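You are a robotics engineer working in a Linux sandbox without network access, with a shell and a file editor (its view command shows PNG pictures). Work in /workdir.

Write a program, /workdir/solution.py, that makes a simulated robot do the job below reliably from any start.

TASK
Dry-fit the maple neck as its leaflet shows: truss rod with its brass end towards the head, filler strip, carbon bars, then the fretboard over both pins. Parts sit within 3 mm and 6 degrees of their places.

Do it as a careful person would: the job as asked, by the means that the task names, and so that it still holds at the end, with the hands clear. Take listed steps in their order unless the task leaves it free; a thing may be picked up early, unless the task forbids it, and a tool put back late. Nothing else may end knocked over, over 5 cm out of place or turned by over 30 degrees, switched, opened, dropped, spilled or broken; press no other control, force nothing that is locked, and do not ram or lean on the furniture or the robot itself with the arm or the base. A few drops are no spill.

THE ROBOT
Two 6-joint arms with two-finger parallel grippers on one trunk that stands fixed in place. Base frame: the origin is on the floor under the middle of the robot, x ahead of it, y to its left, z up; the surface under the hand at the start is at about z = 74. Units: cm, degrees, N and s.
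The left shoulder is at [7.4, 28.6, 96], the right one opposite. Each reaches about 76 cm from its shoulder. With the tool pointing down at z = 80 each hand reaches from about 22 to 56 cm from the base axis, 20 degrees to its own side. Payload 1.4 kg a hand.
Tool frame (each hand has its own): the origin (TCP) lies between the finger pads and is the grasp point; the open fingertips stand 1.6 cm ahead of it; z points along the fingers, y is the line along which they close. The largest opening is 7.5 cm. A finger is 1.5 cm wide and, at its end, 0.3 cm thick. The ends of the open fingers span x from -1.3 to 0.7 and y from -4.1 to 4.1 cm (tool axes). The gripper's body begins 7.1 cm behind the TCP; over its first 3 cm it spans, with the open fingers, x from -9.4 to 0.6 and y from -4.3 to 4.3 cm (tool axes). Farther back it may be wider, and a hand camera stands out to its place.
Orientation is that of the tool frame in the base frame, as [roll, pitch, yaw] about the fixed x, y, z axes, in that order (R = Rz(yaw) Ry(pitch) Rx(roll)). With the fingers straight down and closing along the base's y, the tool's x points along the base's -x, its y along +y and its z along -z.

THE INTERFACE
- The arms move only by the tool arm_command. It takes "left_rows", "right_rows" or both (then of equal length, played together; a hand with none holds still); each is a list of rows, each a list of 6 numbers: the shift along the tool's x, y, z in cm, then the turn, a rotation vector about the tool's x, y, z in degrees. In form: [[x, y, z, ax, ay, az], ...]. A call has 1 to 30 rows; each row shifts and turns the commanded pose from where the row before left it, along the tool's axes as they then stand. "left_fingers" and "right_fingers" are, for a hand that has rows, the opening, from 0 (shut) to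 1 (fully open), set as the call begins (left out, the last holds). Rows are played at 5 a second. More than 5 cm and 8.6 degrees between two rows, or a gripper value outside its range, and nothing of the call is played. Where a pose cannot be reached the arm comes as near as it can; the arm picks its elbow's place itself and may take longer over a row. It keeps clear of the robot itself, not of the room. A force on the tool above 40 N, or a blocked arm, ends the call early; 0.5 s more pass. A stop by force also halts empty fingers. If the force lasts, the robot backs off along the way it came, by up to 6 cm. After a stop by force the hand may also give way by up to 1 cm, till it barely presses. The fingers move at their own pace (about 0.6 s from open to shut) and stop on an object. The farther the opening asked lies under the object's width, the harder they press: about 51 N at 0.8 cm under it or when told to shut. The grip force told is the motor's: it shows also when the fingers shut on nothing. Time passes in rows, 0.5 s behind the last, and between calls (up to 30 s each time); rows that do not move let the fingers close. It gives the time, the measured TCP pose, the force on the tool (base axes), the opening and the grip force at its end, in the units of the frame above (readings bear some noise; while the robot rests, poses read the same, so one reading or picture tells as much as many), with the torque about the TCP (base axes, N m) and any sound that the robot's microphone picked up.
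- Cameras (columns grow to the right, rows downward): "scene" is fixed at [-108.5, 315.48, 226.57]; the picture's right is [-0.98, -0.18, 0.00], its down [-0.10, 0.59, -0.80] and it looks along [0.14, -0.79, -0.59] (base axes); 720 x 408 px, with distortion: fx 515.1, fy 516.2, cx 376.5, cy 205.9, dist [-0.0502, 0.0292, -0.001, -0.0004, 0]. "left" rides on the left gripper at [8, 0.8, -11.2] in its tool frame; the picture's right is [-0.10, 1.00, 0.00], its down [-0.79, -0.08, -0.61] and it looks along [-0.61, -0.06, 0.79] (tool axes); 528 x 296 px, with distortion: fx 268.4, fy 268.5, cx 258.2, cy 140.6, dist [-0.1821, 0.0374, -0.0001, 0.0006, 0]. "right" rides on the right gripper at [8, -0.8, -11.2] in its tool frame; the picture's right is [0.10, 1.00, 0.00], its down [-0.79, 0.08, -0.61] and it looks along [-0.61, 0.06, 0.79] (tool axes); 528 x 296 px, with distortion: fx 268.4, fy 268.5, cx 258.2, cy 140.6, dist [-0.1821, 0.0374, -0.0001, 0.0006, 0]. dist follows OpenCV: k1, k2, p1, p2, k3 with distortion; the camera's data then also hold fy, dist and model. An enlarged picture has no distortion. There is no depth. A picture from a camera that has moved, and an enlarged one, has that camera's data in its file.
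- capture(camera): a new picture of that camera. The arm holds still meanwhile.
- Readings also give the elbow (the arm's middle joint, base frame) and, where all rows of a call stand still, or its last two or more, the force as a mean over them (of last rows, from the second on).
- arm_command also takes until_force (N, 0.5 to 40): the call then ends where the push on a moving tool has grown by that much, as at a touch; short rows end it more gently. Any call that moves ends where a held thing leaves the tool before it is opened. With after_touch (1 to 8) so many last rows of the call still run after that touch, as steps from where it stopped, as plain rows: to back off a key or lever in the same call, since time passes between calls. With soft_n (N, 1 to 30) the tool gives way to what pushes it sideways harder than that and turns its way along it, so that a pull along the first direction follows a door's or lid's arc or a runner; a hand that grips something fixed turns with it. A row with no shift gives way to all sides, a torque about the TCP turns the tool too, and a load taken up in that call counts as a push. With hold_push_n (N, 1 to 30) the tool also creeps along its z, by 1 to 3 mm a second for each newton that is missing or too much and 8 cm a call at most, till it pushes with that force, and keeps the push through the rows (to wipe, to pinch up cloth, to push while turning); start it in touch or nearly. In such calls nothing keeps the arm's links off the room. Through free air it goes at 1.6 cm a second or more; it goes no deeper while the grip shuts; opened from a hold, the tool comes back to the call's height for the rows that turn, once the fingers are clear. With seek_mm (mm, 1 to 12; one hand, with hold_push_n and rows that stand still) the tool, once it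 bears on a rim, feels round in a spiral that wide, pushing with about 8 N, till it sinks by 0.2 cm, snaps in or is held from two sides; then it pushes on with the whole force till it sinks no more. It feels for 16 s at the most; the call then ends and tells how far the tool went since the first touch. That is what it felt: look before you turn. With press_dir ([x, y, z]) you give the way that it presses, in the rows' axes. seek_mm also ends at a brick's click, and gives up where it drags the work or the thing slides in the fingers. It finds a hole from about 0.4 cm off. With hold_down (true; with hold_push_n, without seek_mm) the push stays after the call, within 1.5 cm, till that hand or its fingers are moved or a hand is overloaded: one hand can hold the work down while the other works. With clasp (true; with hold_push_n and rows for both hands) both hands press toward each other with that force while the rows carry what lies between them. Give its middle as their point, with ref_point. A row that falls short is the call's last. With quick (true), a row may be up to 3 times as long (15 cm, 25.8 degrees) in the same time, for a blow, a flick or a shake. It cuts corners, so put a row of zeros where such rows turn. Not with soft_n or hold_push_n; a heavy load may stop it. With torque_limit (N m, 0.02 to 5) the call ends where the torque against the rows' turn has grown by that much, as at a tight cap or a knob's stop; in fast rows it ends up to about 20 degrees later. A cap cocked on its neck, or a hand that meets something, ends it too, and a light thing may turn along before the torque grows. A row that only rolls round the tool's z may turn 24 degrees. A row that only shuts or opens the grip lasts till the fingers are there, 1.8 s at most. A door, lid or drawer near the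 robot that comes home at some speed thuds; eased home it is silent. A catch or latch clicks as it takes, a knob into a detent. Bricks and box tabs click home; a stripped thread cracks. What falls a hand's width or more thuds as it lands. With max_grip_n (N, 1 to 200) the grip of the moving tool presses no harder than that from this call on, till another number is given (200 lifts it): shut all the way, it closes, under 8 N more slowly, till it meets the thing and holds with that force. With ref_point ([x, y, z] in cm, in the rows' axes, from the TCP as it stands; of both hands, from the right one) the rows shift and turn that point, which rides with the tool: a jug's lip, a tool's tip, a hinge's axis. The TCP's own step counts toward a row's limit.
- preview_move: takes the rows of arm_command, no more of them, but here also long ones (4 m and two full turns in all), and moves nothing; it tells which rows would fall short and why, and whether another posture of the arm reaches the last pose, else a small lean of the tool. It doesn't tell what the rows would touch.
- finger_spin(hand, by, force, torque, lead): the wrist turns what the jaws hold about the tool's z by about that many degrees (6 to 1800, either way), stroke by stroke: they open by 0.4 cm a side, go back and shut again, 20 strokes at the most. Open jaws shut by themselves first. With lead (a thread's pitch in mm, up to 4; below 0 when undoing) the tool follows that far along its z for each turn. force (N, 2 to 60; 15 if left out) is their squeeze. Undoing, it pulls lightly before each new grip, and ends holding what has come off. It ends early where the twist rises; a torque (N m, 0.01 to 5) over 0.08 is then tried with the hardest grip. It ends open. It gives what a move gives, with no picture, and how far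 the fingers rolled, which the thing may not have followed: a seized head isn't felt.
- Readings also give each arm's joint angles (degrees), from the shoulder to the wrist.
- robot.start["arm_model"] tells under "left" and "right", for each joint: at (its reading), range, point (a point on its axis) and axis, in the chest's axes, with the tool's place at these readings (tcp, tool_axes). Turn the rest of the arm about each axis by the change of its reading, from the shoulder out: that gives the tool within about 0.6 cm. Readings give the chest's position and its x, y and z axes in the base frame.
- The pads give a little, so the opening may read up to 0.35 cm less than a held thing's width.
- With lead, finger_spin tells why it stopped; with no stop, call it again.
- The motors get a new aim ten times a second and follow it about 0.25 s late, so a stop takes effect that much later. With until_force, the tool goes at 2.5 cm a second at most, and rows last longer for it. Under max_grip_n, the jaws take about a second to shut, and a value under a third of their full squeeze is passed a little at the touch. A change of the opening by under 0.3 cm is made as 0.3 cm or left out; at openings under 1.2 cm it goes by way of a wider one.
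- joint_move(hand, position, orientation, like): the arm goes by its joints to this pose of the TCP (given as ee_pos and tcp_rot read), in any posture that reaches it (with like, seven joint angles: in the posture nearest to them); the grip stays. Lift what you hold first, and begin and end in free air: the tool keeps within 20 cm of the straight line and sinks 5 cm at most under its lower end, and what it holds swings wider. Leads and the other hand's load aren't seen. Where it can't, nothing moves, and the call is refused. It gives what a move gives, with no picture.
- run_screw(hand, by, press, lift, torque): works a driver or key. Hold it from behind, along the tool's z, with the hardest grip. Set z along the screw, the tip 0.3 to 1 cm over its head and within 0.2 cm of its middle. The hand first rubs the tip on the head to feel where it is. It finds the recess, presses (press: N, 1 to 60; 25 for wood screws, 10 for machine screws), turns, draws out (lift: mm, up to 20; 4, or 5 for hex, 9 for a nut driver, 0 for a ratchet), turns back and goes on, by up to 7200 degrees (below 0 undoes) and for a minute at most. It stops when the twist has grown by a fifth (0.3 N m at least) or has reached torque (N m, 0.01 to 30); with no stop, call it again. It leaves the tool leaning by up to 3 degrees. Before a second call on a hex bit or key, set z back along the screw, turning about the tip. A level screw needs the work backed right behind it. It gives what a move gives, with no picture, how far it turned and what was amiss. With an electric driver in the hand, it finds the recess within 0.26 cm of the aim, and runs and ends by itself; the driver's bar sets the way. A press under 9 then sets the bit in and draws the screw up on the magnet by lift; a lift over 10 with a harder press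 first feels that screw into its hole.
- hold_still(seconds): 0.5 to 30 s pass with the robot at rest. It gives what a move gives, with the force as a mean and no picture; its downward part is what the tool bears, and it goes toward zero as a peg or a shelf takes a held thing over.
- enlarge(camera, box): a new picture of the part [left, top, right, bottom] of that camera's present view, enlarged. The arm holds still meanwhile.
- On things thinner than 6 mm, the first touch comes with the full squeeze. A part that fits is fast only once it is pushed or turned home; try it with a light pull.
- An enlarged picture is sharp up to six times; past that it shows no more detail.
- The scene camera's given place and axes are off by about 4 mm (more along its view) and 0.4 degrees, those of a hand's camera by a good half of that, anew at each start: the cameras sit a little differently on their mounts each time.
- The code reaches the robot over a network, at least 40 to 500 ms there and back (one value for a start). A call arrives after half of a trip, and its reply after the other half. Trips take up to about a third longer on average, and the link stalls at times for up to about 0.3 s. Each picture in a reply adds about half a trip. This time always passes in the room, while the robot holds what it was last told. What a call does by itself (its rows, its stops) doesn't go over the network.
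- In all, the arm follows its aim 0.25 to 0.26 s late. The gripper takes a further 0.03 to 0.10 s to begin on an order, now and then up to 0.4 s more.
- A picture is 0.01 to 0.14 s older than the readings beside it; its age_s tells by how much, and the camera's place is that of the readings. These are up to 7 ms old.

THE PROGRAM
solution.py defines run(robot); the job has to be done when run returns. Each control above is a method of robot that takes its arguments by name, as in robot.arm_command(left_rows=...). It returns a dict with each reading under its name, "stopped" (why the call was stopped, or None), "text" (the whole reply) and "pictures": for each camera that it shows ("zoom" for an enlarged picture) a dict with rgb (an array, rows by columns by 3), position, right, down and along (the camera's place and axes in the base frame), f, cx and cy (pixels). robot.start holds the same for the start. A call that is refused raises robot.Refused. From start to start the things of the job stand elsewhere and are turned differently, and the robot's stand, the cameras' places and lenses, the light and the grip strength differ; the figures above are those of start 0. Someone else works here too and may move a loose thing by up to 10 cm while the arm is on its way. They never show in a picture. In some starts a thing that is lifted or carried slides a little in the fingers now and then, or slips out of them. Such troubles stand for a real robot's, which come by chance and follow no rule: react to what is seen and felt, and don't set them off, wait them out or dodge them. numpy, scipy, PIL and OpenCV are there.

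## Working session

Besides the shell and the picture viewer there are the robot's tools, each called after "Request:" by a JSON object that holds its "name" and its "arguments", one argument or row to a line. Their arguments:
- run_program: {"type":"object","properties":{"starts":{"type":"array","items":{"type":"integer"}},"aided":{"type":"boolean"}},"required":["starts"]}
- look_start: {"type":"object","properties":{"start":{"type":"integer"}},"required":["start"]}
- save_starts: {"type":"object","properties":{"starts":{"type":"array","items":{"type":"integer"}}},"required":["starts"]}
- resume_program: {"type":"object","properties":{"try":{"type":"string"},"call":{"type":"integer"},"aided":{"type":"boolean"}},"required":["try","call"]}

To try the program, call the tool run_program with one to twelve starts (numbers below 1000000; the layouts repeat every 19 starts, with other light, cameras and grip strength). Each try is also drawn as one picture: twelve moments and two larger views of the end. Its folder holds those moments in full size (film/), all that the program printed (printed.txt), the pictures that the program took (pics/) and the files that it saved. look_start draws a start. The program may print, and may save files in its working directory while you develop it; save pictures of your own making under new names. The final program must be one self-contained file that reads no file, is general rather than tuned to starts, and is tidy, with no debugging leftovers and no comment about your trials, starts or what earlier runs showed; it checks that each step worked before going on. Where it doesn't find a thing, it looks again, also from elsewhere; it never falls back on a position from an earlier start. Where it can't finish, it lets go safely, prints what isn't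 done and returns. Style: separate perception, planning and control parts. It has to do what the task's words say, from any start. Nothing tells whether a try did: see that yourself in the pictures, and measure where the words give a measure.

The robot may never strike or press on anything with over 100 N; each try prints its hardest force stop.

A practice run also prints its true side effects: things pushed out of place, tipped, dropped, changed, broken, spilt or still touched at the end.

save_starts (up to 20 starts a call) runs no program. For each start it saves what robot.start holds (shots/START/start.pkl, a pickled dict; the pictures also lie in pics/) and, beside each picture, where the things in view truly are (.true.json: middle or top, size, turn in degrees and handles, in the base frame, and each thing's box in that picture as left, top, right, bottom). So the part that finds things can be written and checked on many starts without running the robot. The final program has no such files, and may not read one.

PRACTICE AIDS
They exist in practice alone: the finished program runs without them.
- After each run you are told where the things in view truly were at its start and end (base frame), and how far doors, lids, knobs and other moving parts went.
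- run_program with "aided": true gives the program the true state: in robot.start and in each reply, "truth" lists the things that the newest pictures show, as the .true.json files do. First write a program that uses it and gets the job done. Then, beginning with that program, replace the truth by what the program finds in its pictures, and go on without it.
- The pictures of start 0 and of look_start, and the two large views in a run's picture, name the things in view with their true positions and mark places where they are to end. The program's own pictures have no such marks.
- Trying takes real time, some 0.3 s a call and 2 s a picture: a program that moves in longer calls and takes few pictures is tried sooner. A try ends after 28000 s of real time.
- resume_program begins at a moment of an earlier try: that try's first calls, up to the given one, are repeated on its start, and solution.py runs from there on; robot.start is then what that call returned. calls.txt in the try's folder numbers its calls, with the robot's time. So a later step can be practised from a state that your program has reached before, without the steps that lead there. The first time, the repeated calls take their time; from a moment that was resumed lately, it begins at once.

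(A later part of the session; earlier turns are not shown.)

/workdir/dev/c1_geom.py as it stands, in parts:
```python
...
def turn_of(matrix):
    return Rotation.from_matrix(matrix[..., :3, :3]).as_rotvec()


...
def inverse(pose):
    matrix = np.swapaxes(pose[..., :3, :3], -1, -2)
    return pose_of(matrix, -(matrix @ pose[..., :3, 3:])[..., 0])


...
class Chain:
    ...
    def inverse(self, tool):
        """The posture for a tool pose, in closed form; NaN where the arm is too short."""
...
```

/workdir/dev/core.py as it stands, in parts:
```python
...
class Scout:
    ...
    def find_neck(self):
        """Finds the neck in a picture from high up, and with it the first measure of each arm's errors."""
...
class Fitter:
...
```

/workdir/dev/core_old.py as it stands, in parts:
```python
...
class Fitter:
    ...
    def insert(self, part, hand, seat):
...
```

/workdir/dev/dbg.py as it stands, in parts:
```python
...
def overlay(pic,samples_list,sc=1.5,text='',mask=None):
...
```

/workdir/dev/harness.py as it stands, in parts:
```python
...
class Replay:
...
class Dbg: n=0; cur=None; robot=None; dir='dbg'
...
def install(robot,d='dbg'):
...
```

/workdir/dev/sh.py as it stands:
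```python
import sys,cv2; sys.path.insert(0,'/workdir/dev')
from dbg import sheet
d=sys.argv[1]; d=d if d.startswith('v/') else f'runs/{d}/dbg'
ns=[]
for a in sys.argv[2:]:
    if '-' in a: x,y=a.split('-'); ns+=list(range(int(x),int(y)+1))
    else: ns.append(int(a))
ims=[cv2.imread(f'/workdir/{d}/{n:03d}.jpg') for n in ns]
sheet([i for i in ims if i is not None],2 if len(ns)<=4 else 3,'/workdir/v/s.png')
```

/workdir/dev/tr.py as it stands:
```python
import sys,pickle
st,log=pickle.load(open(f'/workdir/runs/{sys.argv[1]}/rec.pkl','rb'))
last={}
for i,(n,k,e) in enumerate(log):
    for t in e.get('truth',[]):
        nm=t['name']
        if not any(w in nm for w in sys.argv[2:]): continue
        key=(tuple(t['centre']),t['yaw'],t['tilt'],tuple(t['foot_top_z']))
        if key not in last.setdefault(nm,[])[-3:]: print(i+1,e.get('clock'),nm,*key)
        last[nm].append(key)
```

Request:
{"name": "run_program", "arguments": {
  "starts": [0,2,4,5],
  "aided": true
}}

```text
start 0: the program ran to its end; ended at 124 s after 61 calls; force stops 0; side effects: none; picture: runs/014_start0/film.png
truly, at the start (base frame, cm): truss rod middle [30.7, -10.5, 75.7], turned -96.0 degrees; mahogany filler strip middle [24.7, -9.8, 75.5], turned -96.0 degrees; carbon bar middle [27.7, -10.3, 75.7], turned -96.0 degrees; carbon bar middle [33.6, -11.7, 75.7], turned -96.0 degrees; slotted fretboard middle [56.1, 0.8, 75.5], turned -87.0 degrees; strip rest middle [29.2, -10.0, 74.7], turned -96.0 degrees; tuner bushing middle [26.5, 35.5, 75.6], turned -5.0 degrees; fretboard rest middle [56.1, 0.8, 74.6], turned -87.0 degrees; tuner bushing middle [26.5, 38.7, 75.6], turned -22.0 degrees; tuner bushing middle [26.5, 41.9, 75.6], turned -39.0 degrees; bushing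 block middle [26.5, 43.5, 74.8], turned -90.0 degrees; slotted bone nut middle [31.8, 43.5, 74.5], turned -86.0 degrees
truly, at the end (base frame, cm): truss rod middle [30.7, -10.5, 75.7], turned -96.0 degrees; mahogany filler strip middle [24.7, -9.8, 75.5], turned -96.0 degrees; carbon bar middle [27.7, -10.3, 75.7], turned -96.0 degrees; carbon bar middle [33.6, -11.7, 75.7], turned -96.0 degrees; slotted fretboard middle [56.1, 0.8, 75.5], turned -87.0 degrees; strip rest middle [29.2, -10.0, 74.7], turned -96.0 degrees; fretboard rest middle [56.1, 0.8, 74.6], turned -87.0 degrees; bushing block middle [26.5, 43.5, 74.8], turned -90.0 degrees; neck leaflet middle [72.6, -6.2, 87.3], turned -90.0 degrees
[ 13.3] second carbon bar right [28.21 -9.71 76.15] grip [ 0.1  -0.    1.23] [0. 6. 0.]
[ 26.4] TROUBLE the second carbon bar is no longer where it was
[ 36.1] second carbon bar left [52.47  5.79 76.15] grip [-0.32 -0.    1.28] [  0. -14.   0.]
[ 46.1] TROUBLE the second carbon bar is no longer where it was
[ 55.4] second carbon bar right [28.43 -9.38 76.14] grip [ 0.1  -0.    1.23] [0. 6. 0.]
[ 66.7] TROUBLE the second carbon bar is no longer where it was
[ 76.5] second carbon bar left [52.64  8.55 76.14] grip [-0.32 -0.    1.28] [  0. -14.   0.]
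[ 85.2] TROUBLE the second carbon bar is no longer where it was
[ 94.5] second carbon bar right [28.48 -9.38 76.16] grip [ 0.1  -0.    1.23] [0. 6. 0.]
[104.3] TROUBLE the second carbon bar is no longer where it was
[114.1] second carbon bar right [ 34.42 -10.55  76.14] grip [ 0.1  -0.    1.23] [0. 6. 0.]
[123.6] TROUBLE the second carbon bar is no longer where it was
[123.6] EXC Trouble('the second carbon bar could not be fitted') [('main', 67), ('job', 4), ('run', 1696), ('fit', 1691)]
real 154 sim 123.6 at 02:03:08

start 2: the program ran to its end; ended at 461 s after 395 calls; force stops 0; side effects: none; picture: runs/014_start2/film.png
truly, at the start (base frame, cm): truss rod middle [35.5, -12.4, 75.7], turned -91.0 degrees; mahogany filler strip middle [29.5, -12.2, 75.5], turned -91.0 degrees; carbon bar middle [32.5, -12.4, 75.7], turned -91.0 degrees; carbon bar middle [38.5, -13.2, 75.7], turned -91.0 degrees; slotted fretboard middle [59.7, -13.9, 75.5], turned -92.0 degrees; strip rest middle [34.0, -12.0, 74.7], turned -91.0 degrees; tuner bushing middle [31.5, 25.5, 75.6], turned -5.0 degrees; tuner bushing middle [31.5, 28.7, 75.6], turned -22.0 degrees; tuner bushing middle [31.5, 31.9, 75.6], turned -39.0 degrees; bushing block middle [31.5, 33.5, 74.8], turned -90.0 degrees; fretboard rest middle [59.7, -13.9, 74.6], turned -92.0 degrees; tuner bushing middle [31.5, 35.1, 75.6], turned -56.0 degrees; slotted bone nut middle [36.8, 33.5, 74.5], turned -86.0 degrees; tuner bushing middle [31.5, 38.3, 75.6], turned -73.0 degrees
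truly, at the end (base frame, cm): truss rod middle [35.5, -12.4, 75.7], turned -91.0 degrees; mahogany filler strip middle [29.5, -12.2, 75.5], turned -91.0 degrees; carbon bar middle [32.5, -12.4, 75.7], turned -91.0 degrees; carbon bar middle [47.6, -11.8, 77.4], turned -90.0 degrees; slotted fretboard middle [59.7, -13.9, 75.5], turned -92.0 degrees; fretboard rest middle [59.7, -13.9, 74.6], turned -92.0 degrees; neck leaflet middle [76.4, -13.0, 87.3], turned -94.0 degrees; strip rest middle [34.0, -12.0, 74.7], turned -91.0 degrees; bushing block middle [31.5, 33.5, 74.8], turned -90.0 degrees
le ss [ 0.32 -0.1   0.27  0.31 -0.05  0.61  0.31  0.01  0.94]
[346.7] enter ss [ 0.46  0.07 -0.4   0.44  0.11  0.51  0.41  0.14  1.43]
[349.2] sink ss [-0.2   0.07 -0.54 -0.22 -0.09  0.3  -0.24 -0.24  1.14]
[351.8] sink ss [-0.23  0.09 -0.66 -0.24  0.09 -0.28 -0.24  0.09  0.1 ]
[354.1] sink ss [-0.22  0.12 -0.81 -0.23  0.09 -0.37 -0.23  0.06  0.06]
[356.5] sink ss [-0.13  0.13 -1.05 -0.14  0.07 -0.52 -0.14  0.02  0.01]
[359.6] withdraw sW [-0.27  0.25  1.23 -0.28  0.21  1.77 -0.29  0.17  2.32]
[363.2] hover sW [0.36 0.08 0.53 0.36 0.17 0.93 0.36 0.26 1.33]
[365.5] enter/settle ss [ 0.53 -0.18  0.16  0.52 -0.24  0.66  0.52 -0.3   1.15]
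[368.1] enter/settle ss [ 0.45 -0.16  0.21  0.44 -0.09  0.65  0.44 -0.02  1.09]
[370.4] enter/settle ss [ 0.53  0.12  0.34  0.53 -0.04  0.64  0.53 -0.19  0.93]
[379.5] enter ss [ 0.48 -0.   -0.27  0.46  0.03  0.57  0.44  0.07  1.42]
[382.0] sink ss [-0.29 -0.01 -0.37 -0.3   0.01  0.38 -0.32  0.03  1.12]
[384.5] sink ss [-0.42  0.09 -0.65 -0.42  0.09 -0.29 -0.42  0.09  0.07]
[386.9] sink ss [-0.18  0.09 -0.86 -0.18  0.08 -0.42 -0.19  0.07  0.03]
[389.2] sink ss [-0.16  0.14 -1.05 -0.17  0.09 -0.52 -0.18  0.04  0.01]
[392.4] withdraw sW [-0.14  0.12  1.22 -0.15  0.07  1.83 -0.16  0.03  2.43]
[395.9] hover sW [0.31 0.11 0.76 0.31 0.14 1.04 0.31 0.18 1.32]
[398.3] enter/settle ss [ 0.63 -0.32 -0.03  0.62 -0.35  0.67  0.6  -0.38  1.36]
[401.0] enter/settle ss [0.46 0.07 0.19 0.45 0.13 0.59 0.45 0.18 0.99]
[410.9] enter ss [ 0.61  0.01 -0.57  0.59 -0.05  0.44  0.56 -0.11  1.46]
[413.4] sink ss [-0.35  0.01 -0.27 -0.36 -0.07  0.44 -0.38 -0.16  1.16]
[416.0] sink ss [-0.52  0.08 -0.38 -0.53  0.08 -0.14 -0.53  0.08  0.1 ]
[418.2] sink ss [-0.24  0.09 -0.99 -0.25  0.08 -0.49 -0.25  0.06  0.01]
[420.7] sink ss [-0.17  0.1  -1.   -0.18  0.07 -0.49 -0.19  0.03  0.02]
[423.9] withdraw sW [-0.13  0.13  1.   -0.15 -0.01  1.65 -0.16 -0.15  2.3 ]
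[423.9] TROUBLE the second carbon bar did not go into its channel
[433.6] hover sW [ 0.42 -0.05  0.42  0.42  0.02  0.88  0.41  0.1   1.34]
[438.9] TROUBLE the right arm did not finish a move: stopped in row 15 (right hand): the held thing left the tool; the commanded pose is now the measured one
[449.9] second carbon bar right [ 56.83 -10.    76.14] grip [ 0.42 -0.    1.25] [ 0. 14.  0.]
[460.1] TROUBLE the second carbon bar is no longer where it was
[460.1] EXC Trouble('the second carbon bar could not be fitted') [('main', 67), ('job', 4), ('run', 1696), ('fit', 1691)]
real 828 sim 460.1 at 02:14:21

start 4: the program ran to its end; ended at 160 s after 111 calls; force stops 0; side effects: none; picture: runs/014_start4/film.png
truly, at the start (base frame, cm): truss rod middle [39.5, -3.1, 75.7], turned -40.0 degrees; mahogany filler strip middle [35.6, -7.7, 75.5], turned -40.0 degrees; carbon bar middle [37.6, -5.5, 75.7], turned -40.0 degrees; carbon bar middle [42.0, -1.4, 75.7], turned -40.0 degrees; slotted fretboard middle [46.4, 25.9, 75.5], turned -48.0 degrees; strip rest middle [38.2, -4.1, 74.7], turned -40.0 degrees; fretboard rest middle [46.4, 25.9, 74.6], turned -48.0 degrees; neck leaflet middle [61.3, 33.3, 87.3], turned -44.0 degrees
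truly, at the end (base frame, cm): truss rod middle [39.5, -3.1, 75.7], turned -40.0 degrees; mahogany filler strip middle [35.6, -7.7, 75.5], turned -40.0 degrees; carbon bar middle [37.6, -5.5, 75.7], turned -40.0 degrees; slotted fretboard middle [38.2, 16.9, 77.7], turned -45.0 degrees; fretboard rest middle [46.4, 25.8, 74.6], turned -48.0 degrees; strip rest middle [38.2, -4.1, 74.7], turned -40.0 degrees; neck leaflet middle [61.3, 33.3, 87.3], turned -44.0 degrees; bushing block middle [-5.0, 35.4, 74.8], turned -45.0 degrees
[ 20.9] second carbon bar left [40.44 -2.09 76.15] grip [-0.1  -0.    1.23] [ 0. -6.  0.]
[ 42.8] second carbon bar in hand 0.37 [ 0.05 -0.   -0.01] [-0.34 -0.27  0.08]
[ 52.4] hover ss [-0.46 -0.08  0.59 -0.46 -0.01  1.04 -0.45  0.06  1.49]
[ 61.5] enter ss [-0.81 -0.02 -0.69 -0.8  -0.    0.02 -0.78  0.01  0.72]
[ 63.5] sink ss [ 0.05  0.02 -0.61  0.05  0.   -0.37  0.05 -0.02 -0.13]
[ 65.4] sink ss [ 0.06  0.03 -0.65  0.06 -0.01 -0.43  0.07 -0.05 -0.21]
[ 74.9] flush [True, True]
[ 83.7] fretboard left [45.28 25.37 75.78] grip [-0.95 -0.    1.1 ] [ 0. -2.  0.]
[105.1] fretboard in hand 5.2 [-0.09 -0.   -0.13] [ 0.13 -0.33  0.11]
[120.3] hover WW [-0.18 -0.04  0.82 -0.18 -0.04  1.18 -0.17 -0.04  1.54]
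[122.0] first_pin/settle WW [ 0.01  0.07  0.84  0.   -0.03  1.16 -0.   -0.13  1.48]
[132.7] first_pin WW [-0.02 -0.04  0.13 -0.01 -0.01  0.6  -0.    0.02  1.07]
[140.7] second_pin WW [0.04 0.01 0.1  0.04 0.01 0.11 0.04 0.02 0.12]
[150.5] left True [-0.03  0.02  0.07 -0.03 -0.02  0.08 -0.03 -0.07  0.1 ]
real 248 sim 159.7 at 02:04:41

start 5: the program ran to its end; ended at 239 s after 164 calls; force stops 0; side effects: none; picture: runs/014_start5/film.png
truly, at the start (base frame, cm): truss rod middle [40.7, -17.2, 75.7], turned -83.0 degrees; mahogany filler strip middle [34.7, -17.9, 75.5], turned -83.0 degrees; carbon bar middle [37.7, -17.6, 75.7], turned -83.0 degrees; carbon bar middle [43.8, -17.6, 75.7], turned -83.0 degrees; slotted fretboard middle [65.0, -15.0, 75.5], turned -91.0 degrees; strip rest middle [39.2, -17.0, 74.7], turned -83.0 degrees; tuner bushing middle [36.5, 25.5, 75.6], turned -5.0 degrees; tuner bushing middle [36.5, 28.7, 75.6], turned -22.0 degrees; tuner bushing middle [36.5, 31.9, 75.6], turned -39.0 degrees; fretboard rest middle [65.0, -15.0, 74.6], turned -91.0 degrees; bushing block middle [36.5, 33.5, 74.8], turned -90.0 degrees; tuner bushing middle [36.5, 35.1, 75.6], turned -56.0 degrees; slotted bone nut middle [41.8, 33.5, 74.5], turned -86.0 degrees
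truly, at the end (base frame, cm): truss rod middle [40.7, -17.2, 75.7], turned -83.0 degrees; carbon bar middle [43.8, -17.6, 75.7], turned -83.0 degrees; slotted fretboard middle [53.7, -12.5, 78.1], turned -91.0 degrees; strip rest middle [39.1, -17.0, 74.7], turned -83.0 degrees; fretboard rest middle [64.9, -15.0, 74.6], turned -92.0 degrees; bushing block middle [36.5, 33.5, 74.8], turned -90.0 degrees; neck leaflet middle [83.3, -16.1, 87.3], turned -96.0 degrees
[ 12.2] second carbon bar right [ 38.27 -17.91  76.16] grip [ 0.2  -0.    1.22] [0. 6. 0.]
[ 35.4] second carbon bar in hand 0.38 [-0.09  0.01  0.03] [ 0.61 -0.07  0.08]
[ 47.8] hover sW [0.45 0.3  0.61 0.45 0.22 1.03 0.44 0.13 1.45]
[ 49.7] enter/settle sW [ 0.56 -0.22  0.04  0.55 -0.27  0.61  0.54 -0.32  1.19]
[ 51.9] enter/settle sW [ 0.59 -0.04  0.23  0.58 -0.01  0.53  0.58  0.02  0.83]
[ 60.2] enter ss [ 0.37 -0.06 -0.65  0.35 -0.02  0.13  0.34  0.01  0.91]
[ 62.2] sink ss [-0.07 -0.03 -0.73 -0.09  0.    0.05 -0.11  0.03  0.83]
[ 64.7] sink ss [-0.21 -0.06 -0.57 -0.21 -0.04 -0.34 -0.21 -0.02 -0.11]
[ 77.2] flush [True, True]
[ 81.8] fretboard right [ 65.55 -15.16  75.79] grip [-0.42 -0.25  0.6 ] [12.58 29.03 -6.02]
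[ 89.4] TROUBLE the right arm was held back
[ 93.5] fretboard right [ 65.55 -15.16  75.79] grip [-0.42 -0.25  0.6 ] [12.58 29.03 -6.02]
[102.2] TROUBLE the right arm was held back
[106.5] fretboard right [ 65.79 -15.09  75.79] grip [-0.42 -0.25  0.6 ] [12.58 29.03 -6.02]
[125.2] TROUBLE the right arm was held back
[129.3] fretboard right [ 65.9  -14.95  75.79] grip [-0.42 -0.25  0.6 ] [12.58 29.03 -6.02]
[144.9] TROUBLE the fretboard is not in the fingers
[149.6] fretboard right [ 65.93 -14.86  75.79] grip [-0.42 -0.25  0.6 ] [12.58 29.03 -6.02]
[152.6] TROUBLE the fretboard is no longer where it was
[167.9] fretboard right [ 67.7  -14.65  75.8 ] grip [ 1.61 -0.16  0.6 ] [10.26 29.92  2.75]
[200.8] fretboard in hand 5.16 [-0.12  0.07 -0.3 ] [ 0.06 -0.08  0.03]
[216.1] set_down/hover WW [ 2.41 -0.5   0.54  2.41 -0.51  0.86  2.4  -0.53  1.17]
[219.9] set_down/hover WW [ 2.36 -0.54  0.74  2.35 -0.58  0.99  2.35 -0.63  1.23]
[223.7] set_down/hover WW [ 2.04 -0.43  1.38  2.04 -0.38  1.5   2.05 -0.32  1.62]
[225.9] set_down WW [ 2.43 -0.24  0.23  2.42 -0.37  0.4   2.41 -0.49  0.57]
[238.9] left True [ 2.45 -0.21  0.12  2.43 -0.42  0.38  2.41 -0.62  0.64]
[238.9] EXC Trouble('the fretboard could not be fitted') [('main', 67), ('job', 4), ('run', 1696), ('fit', 1691)]
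real 341 sim 238.9 at 02:06:14
```

```bash
cd /workdir; cut -c1-190 runs/014_start0/log.txt | head -22; tail -14 runs/014_start0/log.txt | cut -c1-190 | head -1; grep -n 'pic\|see' runs/014_start0/log.txt | tail -7 | cut -c1-200; python3 dev/sh.py 014_start0 5-9 12 14 32 34
```

```text
   go l 2s #1 [ 31.2  15.  101.7] dq [-10.3 -21.3  18.1 -16.3  12.6 -11.9] eq [ 0.1  0.2 -0.3  0.6 -0.   0.1] e [-0.11  0.02  0.03] F [1.9, -2.0, 1.2] gap 7.5
   pic 1 l z2.8 fing 80/0.99/0.99
   pic 2 l z1.0 fing 46/1.00/1.00
   go r 4s #4 [ 31.1 -14.8 101.7] dq [ 20.3 -14.4   4.3 -10.4  12.5  18.3] eq [-0.   0.1 -0.   0.1 -0.  -0.1] e [-0.05 -0.02 -0.05] F [2.4, 1.1, 0.6] gap 7.5
   pic 3 r z2.8 fing 80/0.95/0.95
   pic 4 r z1.0 fing 47/1.00/1.00 neck 259/0.97 |neck [-4.05  0.88 -0.51] [-1.3  -1.4  -0.97] |neck [ 1.02  0.16 -1.65] [-4.03 -3.02 -2.13] |fing [-0.19  0.14  0.29] [ 0.06  0.02 -0.2 ] |fin
   go l 11s #7 [22.4  6.6 96.5] dq [15.9  9.9  1.1  4.5 -9.8 17.9] eq [-0.1  0.2  0.1 -0.4 -0.1  0.2] e [ 0.09 -0.07 -0.16] F [0.9, 1.2, 0.8] gap 7.5
   pic 5 l z1.0 neck 156/0.93 |neck [ 0.18 -0.27 -0.37] [-0.14 -0.69 -0.27]
   go r 13s #9 [ 24.5 -16.5  96.9] dq [ 1.8 -2.6 12.3  5.9 -1.4 18.9] eq [ 0.1 -0.2 -0.3 -0.2 -0.2 -0.1] e [0.09 0.18 0.18] F [2.6, 1.8, 0.8] gap 7.5
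   pic 6 r z1.0 neck 251/0.96 bar 109/0.98/1.00 bar 97/0.99 bar 85/0.74 bar 80/0.68
[ 13.3] candidates [(np.float64(31.3), array([28.1, -9.8])), (np.float64(28.3), array([ 33.8, -11. ])), (np.float64(10.4), array([ 38.9, -21.5])), (np.float64(7.6), array([37.8,  7.6]))]
[ 13.3] second carbon bar right [28.21 -9.71 76.15] grip [ 0.1  -0.    1.23] [0. 6. 0.]
   go l 18s #11 [28.4 27.  96.9] dq [-43.8  -6.9   6.4   3.4  -4.1 -45.3] eq [ 0.1 -0.2  0.3 -0.6 -0.1 -0. ] e [ 0.09 -0.09 -0.09] F [3.6, -0.3, 1.6] gap 7.5
   go r 22s #12 [ 27.8 -11.9  83.1] dq [  8.1  26.4   4.8 -26.9 -13.  -88.5] eq [ 0.1  0.3  0.   0.1  0.  -0. ] e [-0.11 -0.08 -0.17] F [0.9, -1.2, 1.3] gap 7.5
   go l 26s #13 [25.4  9.  90.1] dq [ 36.7 -12.2  30.7 -50.1 -10.  -20.3] eq [ 0.  -0.4 -0.   0.2 -0.1  0.1] e [-0.06 -0.01  0.16] F [3.1, -0.9, -0.3] gap 7.5
   pic 7 l z1.0 neck 159/1.00 bar 45/0.93
   pic 8 r z1.0 neck 161/1.00 bar 49/0.97 |bar [-0.2  -0.06  0.07] [-0.08  0.04 -0.01]
   pic 9 l z4.4 bar 118/0.99
[ 26.4] see [1, 1, 1]
[ 26.4] TROUBLE the second carbon bar is no longer where it was
   go l 32s #17 [28.1  9.8 97.1] dq [ -3.   18.7 -38.6  49.2  21.1  92.8] eq [ 0.   0.2  0.1 -0.2 -0.2 -0.1] e [-0.01 -0.08 -0.15] F [-2.9, 1.5, -0.4] gap 7.5
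   pic 10 l z1.0 neck 193/0.99
  File "/workdir/dev/harness.py", line 67, in main
71:[104.3] see [1, 1, 1]
74:   pic 30 l z1.0 neck 197/0.99
76:   pic 31 r z1.0 neck 186/0.98 bar 85/0.68 bar 44/0.76 bar 40/0.85/0.54 bar 53/0.95
81:   pic 32 l z1.0 neck 193/1.00 bar 70/0.89 |bar [ 0.17 -0.04  0.  ] [ 0.12 -0.05  0.12]
82:   pic 33 r z1.0 neck 129/1.00 bar 49/0.98 |bar [-0.26 -0.06  0.05] [-0.01  0.06 -0.02]
83:   pic 34 l z3.0 neck 266/1.00 bar 130/0.98
84:[123.6] see [1, 1, 1]
```

View /workdir/v/s.png

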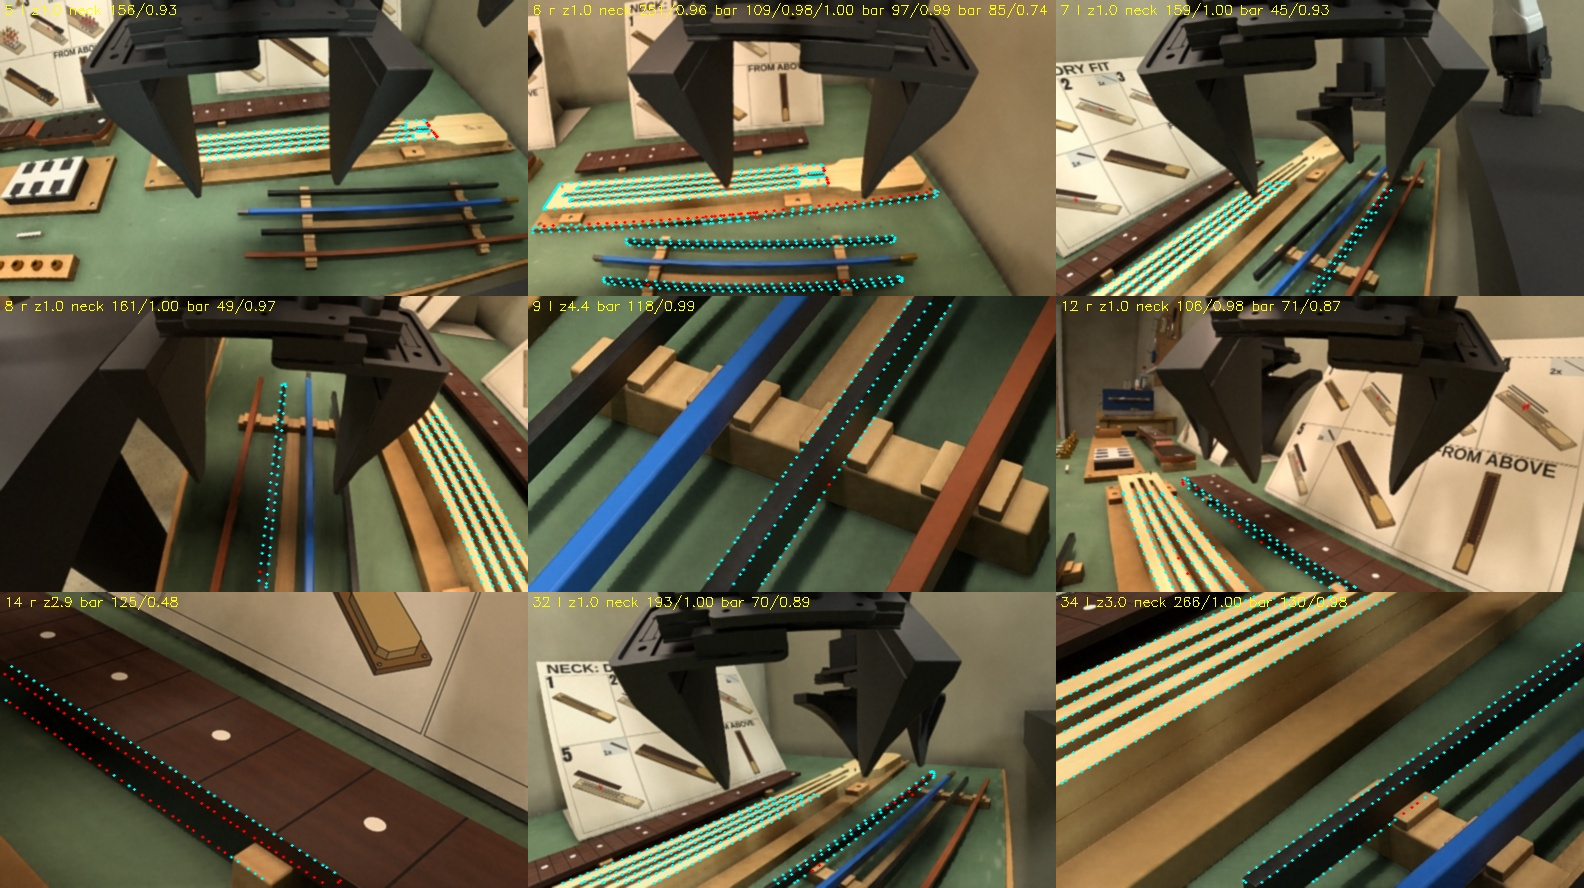

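```bash
cd /workdir; grep '^\[' runs/014_start2/log.txt | cut -c1-150 | head -32; python3 dev/tr.py 014_start2 carbon | awk 'NR<30' | cut -c1-100; grep 'pic' runs/014_start2/log.txt | cut -c1-150 | sed -n 7,40p
```

```text
[ 14.4] candidates [(np.float64(23.3), array([ 39.7, -14.6])), (np.float64(15.4), array([44.4, -5. ])), (np.float64(11.6), array([ 44.1, -32.4])), (np
[ 14.4] second carbon bar right [ 39.87 -15.    76.14] grip [-0.   0.   1.2] [0. 2. 0.]
[ 26.4] see [2, 1, 2]
[ 30.9] grasp miss [0.07 0.21 1.49]
[ 33.4] grasp miss [ 0.02  0.11 -0.05]
[ 35.3] gap 0.38
[ 38.8] see [2, 1, 2]
[ 38.8] second carbon bar in hand 0.38 [ 1.06 -0.05 -0.26] [ 0.86 -0.72  0.09]
[ 44.4] see [2, 1, 2]
[ 48.1] hover ss [ 0.51 -0.24  0.25  0.51 -0.16  0.69  0.5  -0.08  1.13]
[ 50.6] enter/settle ss [ 0.43  0.13  0.31  0.43 -0.01  0.6   0.42 -0.16  0.9 ]
[ 53.2] enter/settle ss [0.43 0.01 0.16 0.43 0.11 0.37 0.43 0.22 0.58]
[ 61.6] enter ss [ 0.41 -0.1  -0.06  0.4  -0.05  0.52  0.39  0.01  1.11]
[ 64.5] withdraw sW [ 0.29 -0.03  2.34  0.28  0.14  2.85  0.27  0.31  3.37]
[ 67.9] hover ss [ 0.45 -0.06  0.52  0.44 -0.06  0.93  0.44 -0.06  1.34]
[ 77.9] enter ss [ 0.53  0.03 -0.44  0.51  0.05  0.34  0.5   0.07  1.12]
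[ 80.5] sink ss [-0.41  0.09 -0.47 -0.41 -0.02 -0.02 -0.42 -0.12  0.42]
[ 83.0] sink ss [-0.26  0.1  -0.56 -0.26  0.07 -0.28 -0.26  0.05 -0.  ]
[ 85.3] sink ss [ 0.12  0.14 -1.08  0.11  0.05 -0.53  0.1  -0.03  0.02]
[ 87.8] sink ss [ 0.12  0.15 -1.09  0.11  0.06 -0.54  0.1  -0.03  0.01]
[ 91.2] withdraw sW [ 0.02  0.3   1.04  0.01  0.25  1.6  -0.    0.2   2.16]
[ 94.7] hover sW [0.43 0.17 0.97 0.42 0.19 1.33 0.42 0.21 1.68]
[ 97.0] enter/settle ss [ 0.56 -0.06  0.    0.55 -0.12  0.57  0.54 -0.18  1.13]
[106.7] enter ss [ 0.49 -0.01 -0.67  0.46  0.09  0.34  0.43  0.18  1.35]
[109.2] sink ss [-0.21  0.08 -0.64 -0.22 -0.03  0.02 -0.23 -0.14  0.67]
[111.7] sink ss [-0.29  0.16 -0.42 -0.29  0.09 -0.18 -0.29  0.02  0.05]
[114.1] sink ss [-0.18  0.12 -0.71 -0.19  0.05 -0.32 -0.19 -0.01  0.08]
[116.4] sink ss [-0.09  0.1  -1.04 -0.1   0.07 -0.53 -0.11  0.04 -0.01]
[119.7] withdraw ss [-0.2   0.21  0.99 -0.21  0.28  1.55 -0.22  0.34  2.11]
[119.7] TROUBLE the second carbon bar did not go into its channel
[126.1] see [2, 1, 2]
[130.0] hover ss [0.51 0.23 0.56 0.51 0.21 0.98 0.5  0.18 1.39]
1 2.3 carbon bar (32.5, -12.4, 75.7) -91.0 0 (75.2, 76.1)
1 2.3 carbon bar (38.5, -13.2, 75.7) -91.0 0 (75.2, 76.1)
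20 35.3 carbon bar (38.6, -13.2, 75.7) -91.0 0 (75.2, 76.1)
22 38.8 carbon bar (38.7, -13.1, 81.5) -91.0 0 (81.0, 82.0)
27 42.3 carbon bar (47.4, -11.6, 82.0) -90.0 1 (81.2, 82.8)
28 44.4 carbon bar (47.5, -11.6, 82.0) -90.0 1 (81.2, 82.8)
32 48.1 carbon bar (47.4, -11.6, 78.5) -90.0 2 (77.7, 79.3)
35 50.6 carbon bar (47.6, -11.7, 78.4) -90.0 2 (77.8, 79.1)
38 53.2 carbon bar (47.8, -11.7, 78.2) -89.0 1 (77.7, 78.8)
39 None carbon bar (47.7, -11.7, 78.2) -89.0 1 (77.6, 78.8)
41 60.7 carbon bar (47.6, -11.5, 78.4) -90.0 2 (77.4, 79.4)
45 64.5 carbon bar (47.7, -11.5, 80.7) -89.0 2 (79.7, 81.6)
47 None carbon bar (47.7, -11.5, 80.7) -89.0 2 (79.8, 81.6)
48 67.9 carbon bar (47.5, -11.7, 78.8) -90.0 2 (78.0, 79.6)
51 75.4 carbon bar (47.7, -11.8, 78.3) -90.0 2 (77.2, 79.4)
52 77.9 carbon bar (47.6, -11.7, 78.2) -90.0 2 (77.0, 79.4)
54 None carbon bar (47.6, -11.7, 78.2) -90.0 3 (77.0, 79.4)
55 80.5 carbon bar (47.6, -10.9, 77.9) -90.0 2 (77.0, 78.8)
58 83.0 carbon bar (47.7, -11.0, 77.6) -90.0 2 (76.9, 78.4)
61 85.3 carbon bar (47.7, -11.4, 77.4) -90.0 2 (76.4, 78.4)
64 87.8 carbon bar (47.7, -11.4, 77.4) -90.0 3 (76.4, 78.4)
67 91.2 carbon bar (47.8, -11.2, 79.5) -90.0 3 (78.5, 80.4)
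70 94.7 carbon bar (47.8, -11.6, 79.2) -90.0 1 (78.4, 79.9)
73 97.0 carbon bar (47.5, -11.8, 78.4) -90.0 2 (77.5, 79.4)
74 None carbon bar (47.5, -11.8, 78.4) -90.0 2 (77.4, 79.4)
76 104.6 carbon bar (47.7, -11.7, 78.2) -90.0 3 (76.8, 79.6)
80 109.2 carbon bar (47.6, -11.1, 77.9) -90.0 2 (76.8, 79.1)
83 111.7 carbon bar (47.7, -11.0, 77.7) -90.0 1 (77.1, 78.4)
85 None carbon bar (47.7, -11.0, 77.7) -90.0 1 (77.0, 78.4)
   pic 7 l z1.0 neck 138/0.88 bar 72/0.86/0.74 |neck [-0.31  0.46  0.21] [1.31 0.51 0.39] |bar [ 0.07 -0.06 -0.07] [ 0.24 -0.02 -0.38]
   pic 8 r z1.0 neck 126/1.00 bar 48/0.99 |neck [ 0.37  0.19 -1.33] [-1.56  0.21 -0.24] |bar [-0.11  0.14 -0.16] [0.25 0.66 0.57]
   pic 9 l z3.4 neck 160/1.00 bar 154/0.84/0.41 |neck [0.01 0.15 0.1 ] [-0.43 -0.02 -0.02]
   pic 10 r z2.4 bar 64/1.00
   pic 11 r z2.3 bar 65/1.00
   pic 12 r z2.3 bar 55/1.00
   pic 13 r z2.3 bar 55/1.00
   pic 14 l z1.0 neck 130/0.80 bar 62/0.75/0.76 |bar [-0.18  0.16  0.23] [ 0.11  0.03 -0.45]
   pic 15 r z1.0 neck 201/1.00 bar 25/0.97 |neck [0.02 0.18 0.09] [ 0.73  0.22 -0.15]
   pic 16 l z3.2 neck 366/0.99 bar 139/0.84/0.36 bar 149/1.00/1.00 |bar [-0.79  0.02 -0.02] [ 0.69 -0.06 -0.06]
   pic 17 l z1.0 neck 160/1.00 bar 85/0.89/0.94 |neck [-0.22  0.13 -0.22] [ 0.06  0.51 -0.21] |bar [-0.43 -0.07 -0.3 ] [-0.15  0.11  0.1 ]
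   pic 18 r z1.0 neck 107/1.00 bar 26/1.00 |neck [ 0.02  0.11 -0.3 ] [0.52 0.17 0.12]
   pic 19 l z3.2 neck 323/0.98 bar 148/0.98/0.99 |neck [-0.06  0.14 -0.1 ] [ 0.   -0.05 -0.13] |bar [ 0.01  0.01 -0.02] [ 0.74 -0.04 -0.04]
   pic 20 r z2.3 neck 216/1.00 bar 54/1.00 |neck [-0.06  0.13  0.04] [ 0.32  0.12 -0.  ]
   pic 21 l z2.6 neck 238/0.88 bar 128/0.96
   pic 22 r z2.3 neck 216/1.00 bar 58/1.00 |neck [-0.12 -0.01  0.02] [ 0.08 -0.    0.14]
   pic 23 l z2.6 neck 254/0.93 bar 132/0.99
   pic 24 r z2.3 neck 203/1.00 bar 74/0.99
   pic 25 l z2.6 neck 238/0.93 bar 128/0.98
   pic 26 r z2.3 neck 216/1.00 bar 62/1.00
   pic 27 l z2.9 neck 273/0.94 bar 140/0.94
   pic 28 r z2.3 neck 215/1.00 bar 56/1.00
   pic 29 l z2.5 neck 299/0.98 bar 154/0.99/0.99 |bar [-0.    0.01  0.02] [ 0.27 -0.39 -0.02]
   pic 30 r z2.3 neck 216/1.00 bar 60/1.00 |neck [-0.04  0.13  0.02] [ 0.26  0.11 -0.  ]
   pic 31 l z2.6 neck 250/0.94 bar 133/0.98
   pic 32 r z2.3 neck 216/1.00 bar 59/1.00
   pic 33 l z2.9 neck 289/0.94 bar 115/0.96
   pic 34 r z2.3 neck 216/1.00 bar 55/1.00
   pic 35 l z2.9 neck 280/0.95 bar 91/0.97
   pic 36 r z2.3 neck 213/1.00 bar 54/1.00
   pic 37 l z2.9 neck 294/0.95 bar 86/0.96
   pic 38 r z2.3 neck 204/1.00 bar 56/1.00
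   pic 39 l z2.9 neck 327/0.96 bar 80/0.98 |bar [ 0.01 -0.   -0.04] [-0.08 -0.9   0.09]
   pic 40 r z2.3 neck 206/1.00 bar 55/1.00
```

```bash
cd /workdir; python3 dev/sh.py 014_start2 6 7 9 16 17 19 21 29 39; python3 dev/tr.py 014_start2 carbon | tail -8; grep '^\[' runs/014_start2/log.txt | cut -c1-150 | tail -12 | head -5
```

```text
363 None carbon bar (47.7, -10.7, 77.7) -90.0 1 (77.0, 78.4)
365 418.2 carbon bar (47.7, -10.9, 77.4) -90.0 2 (76.5, 78.4)
368 420.7 carbon bar (47.7, -11.0, 77.4) -90.0 2 (76.5, 78.4)
371 423.9 carbon bar (47.6, -11.0, 79.5) -90.0 3 (78.4, 80.6)
374 426.8 carbon bar (47.5, -11.0, 83.2) -90.0 3 (82.1, 84.3)
375 428.2 carbon bar (47.5, -11.6, 82.3) -90.0 2 (81.6, 83.1)
380 433.6 carbon bar (47.6, -11.6, 78.7) -90.0 2 (77.8, 79.6)
383 437.9 carbon bar (47.6, -11.8, 77.4) -90.0 2 (76.4, 78.4)
[420.7] sink ss [-0.17  0.1  -1.   -0.18  0.07 -0.49 -0.19  0.03  0.02]
[423.9] withdraw sW [-0.13  0.13  1.   -0.15 -0.01  1.65 -0.16 -0.15  2.3 ]
[423.9] TROUBLE the second carbon bar did not go into its channel
[429.7] see [2, 1, 2]
[433.6] hover sW [ 0.42 -0.05  0.42  0.42  0.02  0.88  0.41  0.1   1.34]
```

View /workdir/v/s.png

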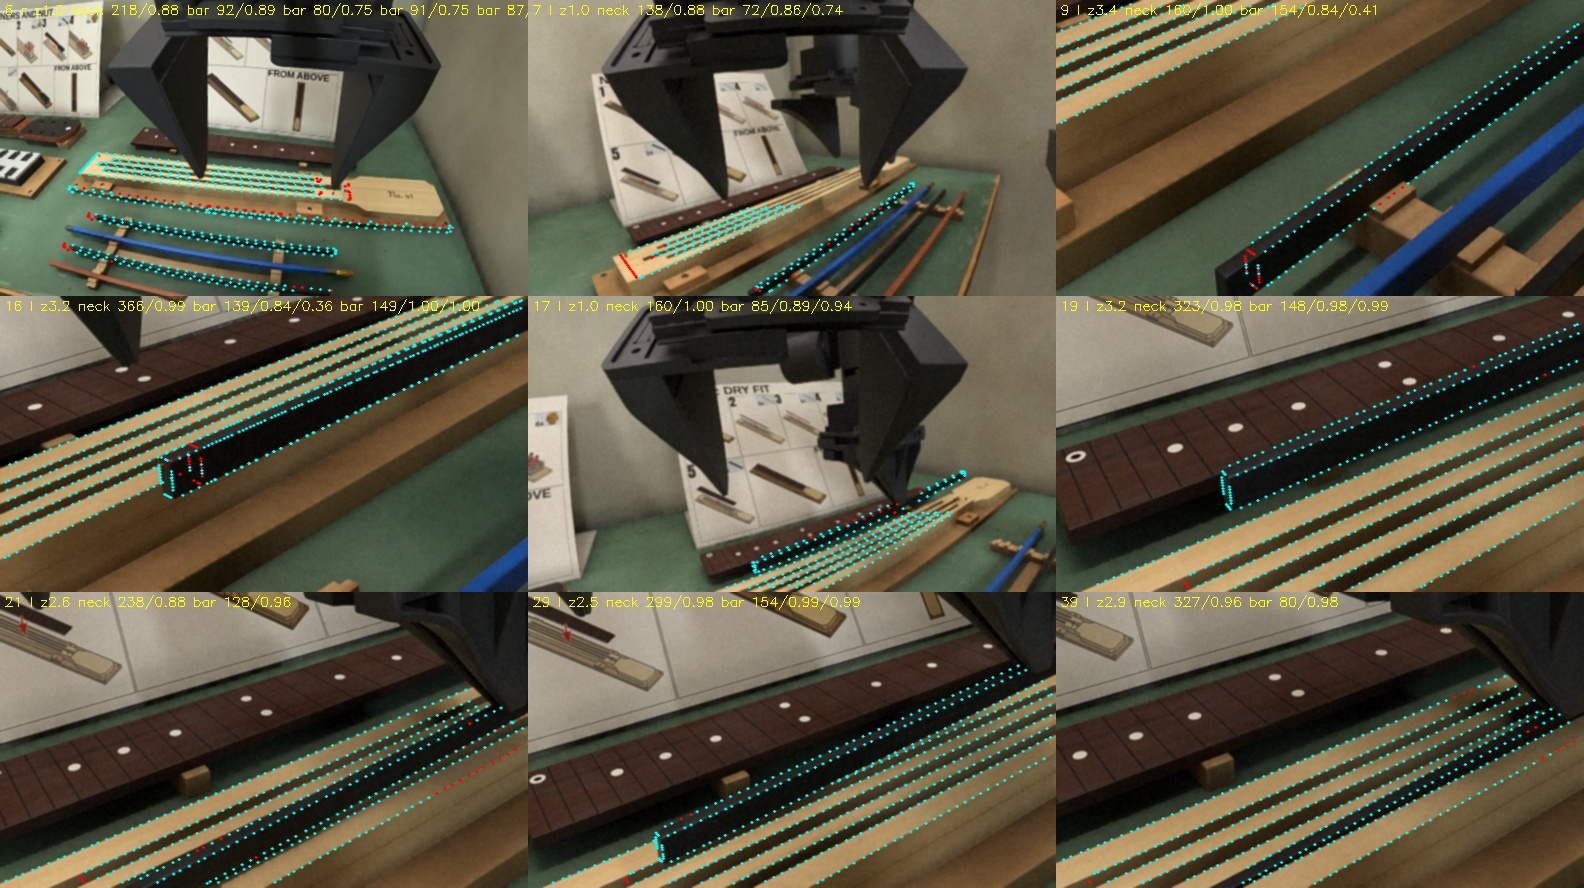

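```bash
cd /workdir; cut -c1-330 runs/014_start2/log.txt | head -11; python3 dev/sh.py 014_start2 2 4 5 6
```

```text
   go l 2s #1 [ 31.2  15.1 101.8] dq [-14.  -28.8  23.2 -14.2  11.2 -15.8] eq [-0.1 -0.2  0.   0.1 -0.1 -0.3] e [-0.07  0.08  0.08] F [1.7, -2.0, 1.8] gap 7.51
   pic 1 l z2.8 fing 80/0.95/0.95
   pic 2 l z1.0 fing 48/0.97/0.97
   go r 6s #4 [ 31.  -14.9 101.8] dq [ 41.4 -18.8   9.7 -10.6  12.6  40.2] eq [-0.1 -0.3  0.2  0.1 -0.1 -0. ] e [-0.13 -0.09  0.03] F [3.8, 1.5, 2.3] gap 7.51
   pic 3 r z2.8 fing 80/0.96/0.96
   pic 4 r z1.0 fing 46/0.98/0.98 |neck [1.38 2.56 0.6 ] [-4.56  0.93  1.39] |neck [ 0.89 -2.61 -1.21] [-2.62  3.4  -0.54] |fing [0.13 0.17 0.  ] [ 0.14  0.06 -0.28] |fing [-0.76  0.24  0.61] [-0.04 -0.14  0.07]
   go l 12s #7 [19.1  4.5 96.7] dq [ 33.8   0.   12.7 -10.9   4.    1. ] eq [ 0.1 -1.3  0.1 -0.1 -0.1  0.3] e [-0.11 -0.02  0.54] F [-0.5, 0.1, 1.2] gap 7.51
   pic 5 l z1.0 neck 97/1.00 |neck [-0.82  0.05  0.25] [0.03 0.12 0.5 ]
   go r 14s #9 [ 29.6 -23.2  99. ] dq [-20.1  -1.3   6.4   4.1 -12.8 -19.1] eq [ 0.3 -0.3  0.2 -0.5  0.4  0.3] e [0.09 0.08 0.02] F [2.0, 1.7, 2.1] gap 7.51
   pic 6 r z1.0 neck 218/0.88 bar 92/0.89 bar 80/0.75 bar 91/0.75 bar 87/0.83 |neck [-0.2  -0.   -0.15] [-0.2  -1.19 -0.24]
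[ 14.4] candidates [(np.float64(23.3), array([ 39.7, -14.6])), (np.float64(15.4), array([44.4, -5. ])), (np.float64(11.6), array([ 44.1, -32.4])), (np.float64(19.4), array([ 34. , -13.3]))]
```

View /workdir/v/s.png

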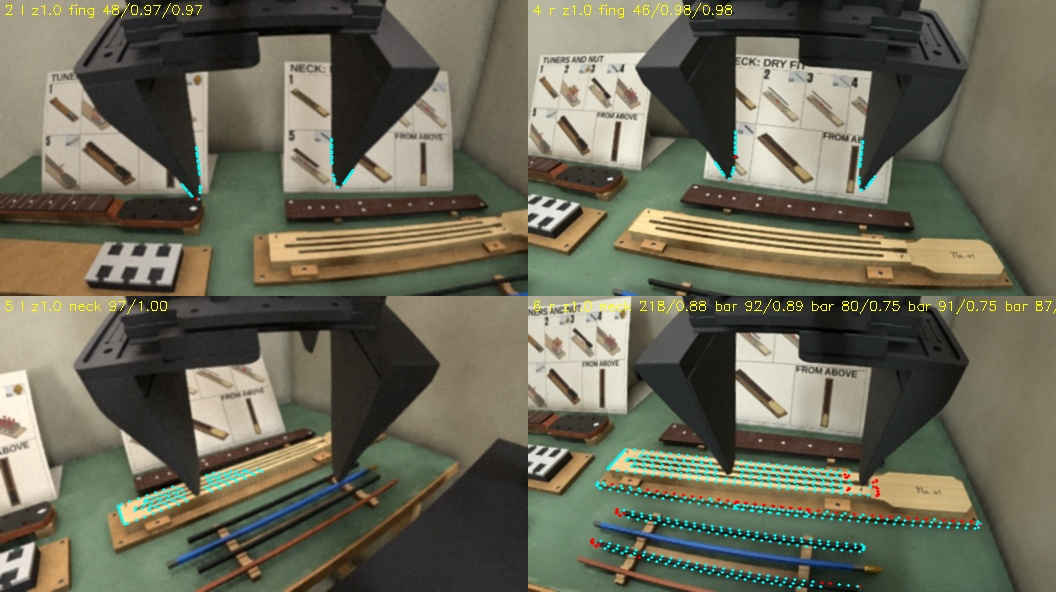

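```bash
cd /workdir; cat > /tmp/r.py <<'E'
import sys; sys.path.insert(0,'/workdir/dev')
from harness import *
import io,contextlib
r=Replay('/workdir/runs/014_start2/rec.pkl'); 
Dbg.out=io.StringIO(); G=[]
fs=core.fit_shape
def f2(p,sh,pose,spread,h):
    a,s=fs(p,sh,pose,spread,h)
    if s is not None and sh.finest<1: G.append((s,a,pose))
    return a,s
core.fit_shape=f2
with contextlib.redirect_stdout(io.StringIO()):
    install(r,'/workdir/v/dbg'); F=Fitter(r); F.scout.find_neck()
for i,(s,a,p) in enumerate(G):
    if s.quality>0.8: print(i,id(s.picture)%1000,s.count,'%.2f %.2f %.1f'%(s.quality,s.end_quality,s.evidence),a[:3,3],(inverse(p)@a)[:3,3],np.degrees(turn_of(inverse(p)@a)))
best=sorted(G[:-1],key=lambda g:-g[0].evidence)[:3]+G[-1:]
ims=[overlay(g[0].picture,[g[0]],1.5,'') for g in best]
cv2.imwrite('/workdir/v/s.png',np.vstack([np.hstack(ims[i:i+2]) for i in range(0,len(ims),2)]))
E
python3 /tmp/r.py
```

```text
13 120 241 0.81 0.43 21.8 [-22.81 -12.55  38.67] [ 0.57  0.1  -0.07] [-7.54 -0.44 -0.19]
14 120 239 0.81 0.44 22.1 [-22.83 -12.55  38.69] [-2.42  0.11 -0.08] [-7.54 -0.37 -0.12]
15 120 207 0.80 0.46 18.3 [-27.39 -12.34  38.6 ] [-0.85  0.07 -0.01] [-8.65  0.14  0.33]
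16 120 193 0.80 0.45 17.1 [-29.25 -12.26  38.57] [-1.99  0.05  0.01] [-9.01 -0.22 -0.04]
30 216 269 0.84 0.47 26.9 [  5.92 -12.42  39.83] [ 1.88  0.08 -0.02] [-5.24  0.65  1.13]
31 216 274 0.86 0.51 29.6 [  4.26 -12.6   39.79] [ 0.55  0.16 -0.1 ] [-5.2  -0.33  0.21]
32 216 271 0.86 0.48 29.0 [  4.11 -12.58  39.71] [-2.29  0.11 -0.04] [-5.3  -0.06  0.47]
36 120 219 0.84 0.39 24.6 [-24.51 -14.03  43.09] [-0.33 -3.93 -3.64] [-2.66  3.32 -0.58]
```

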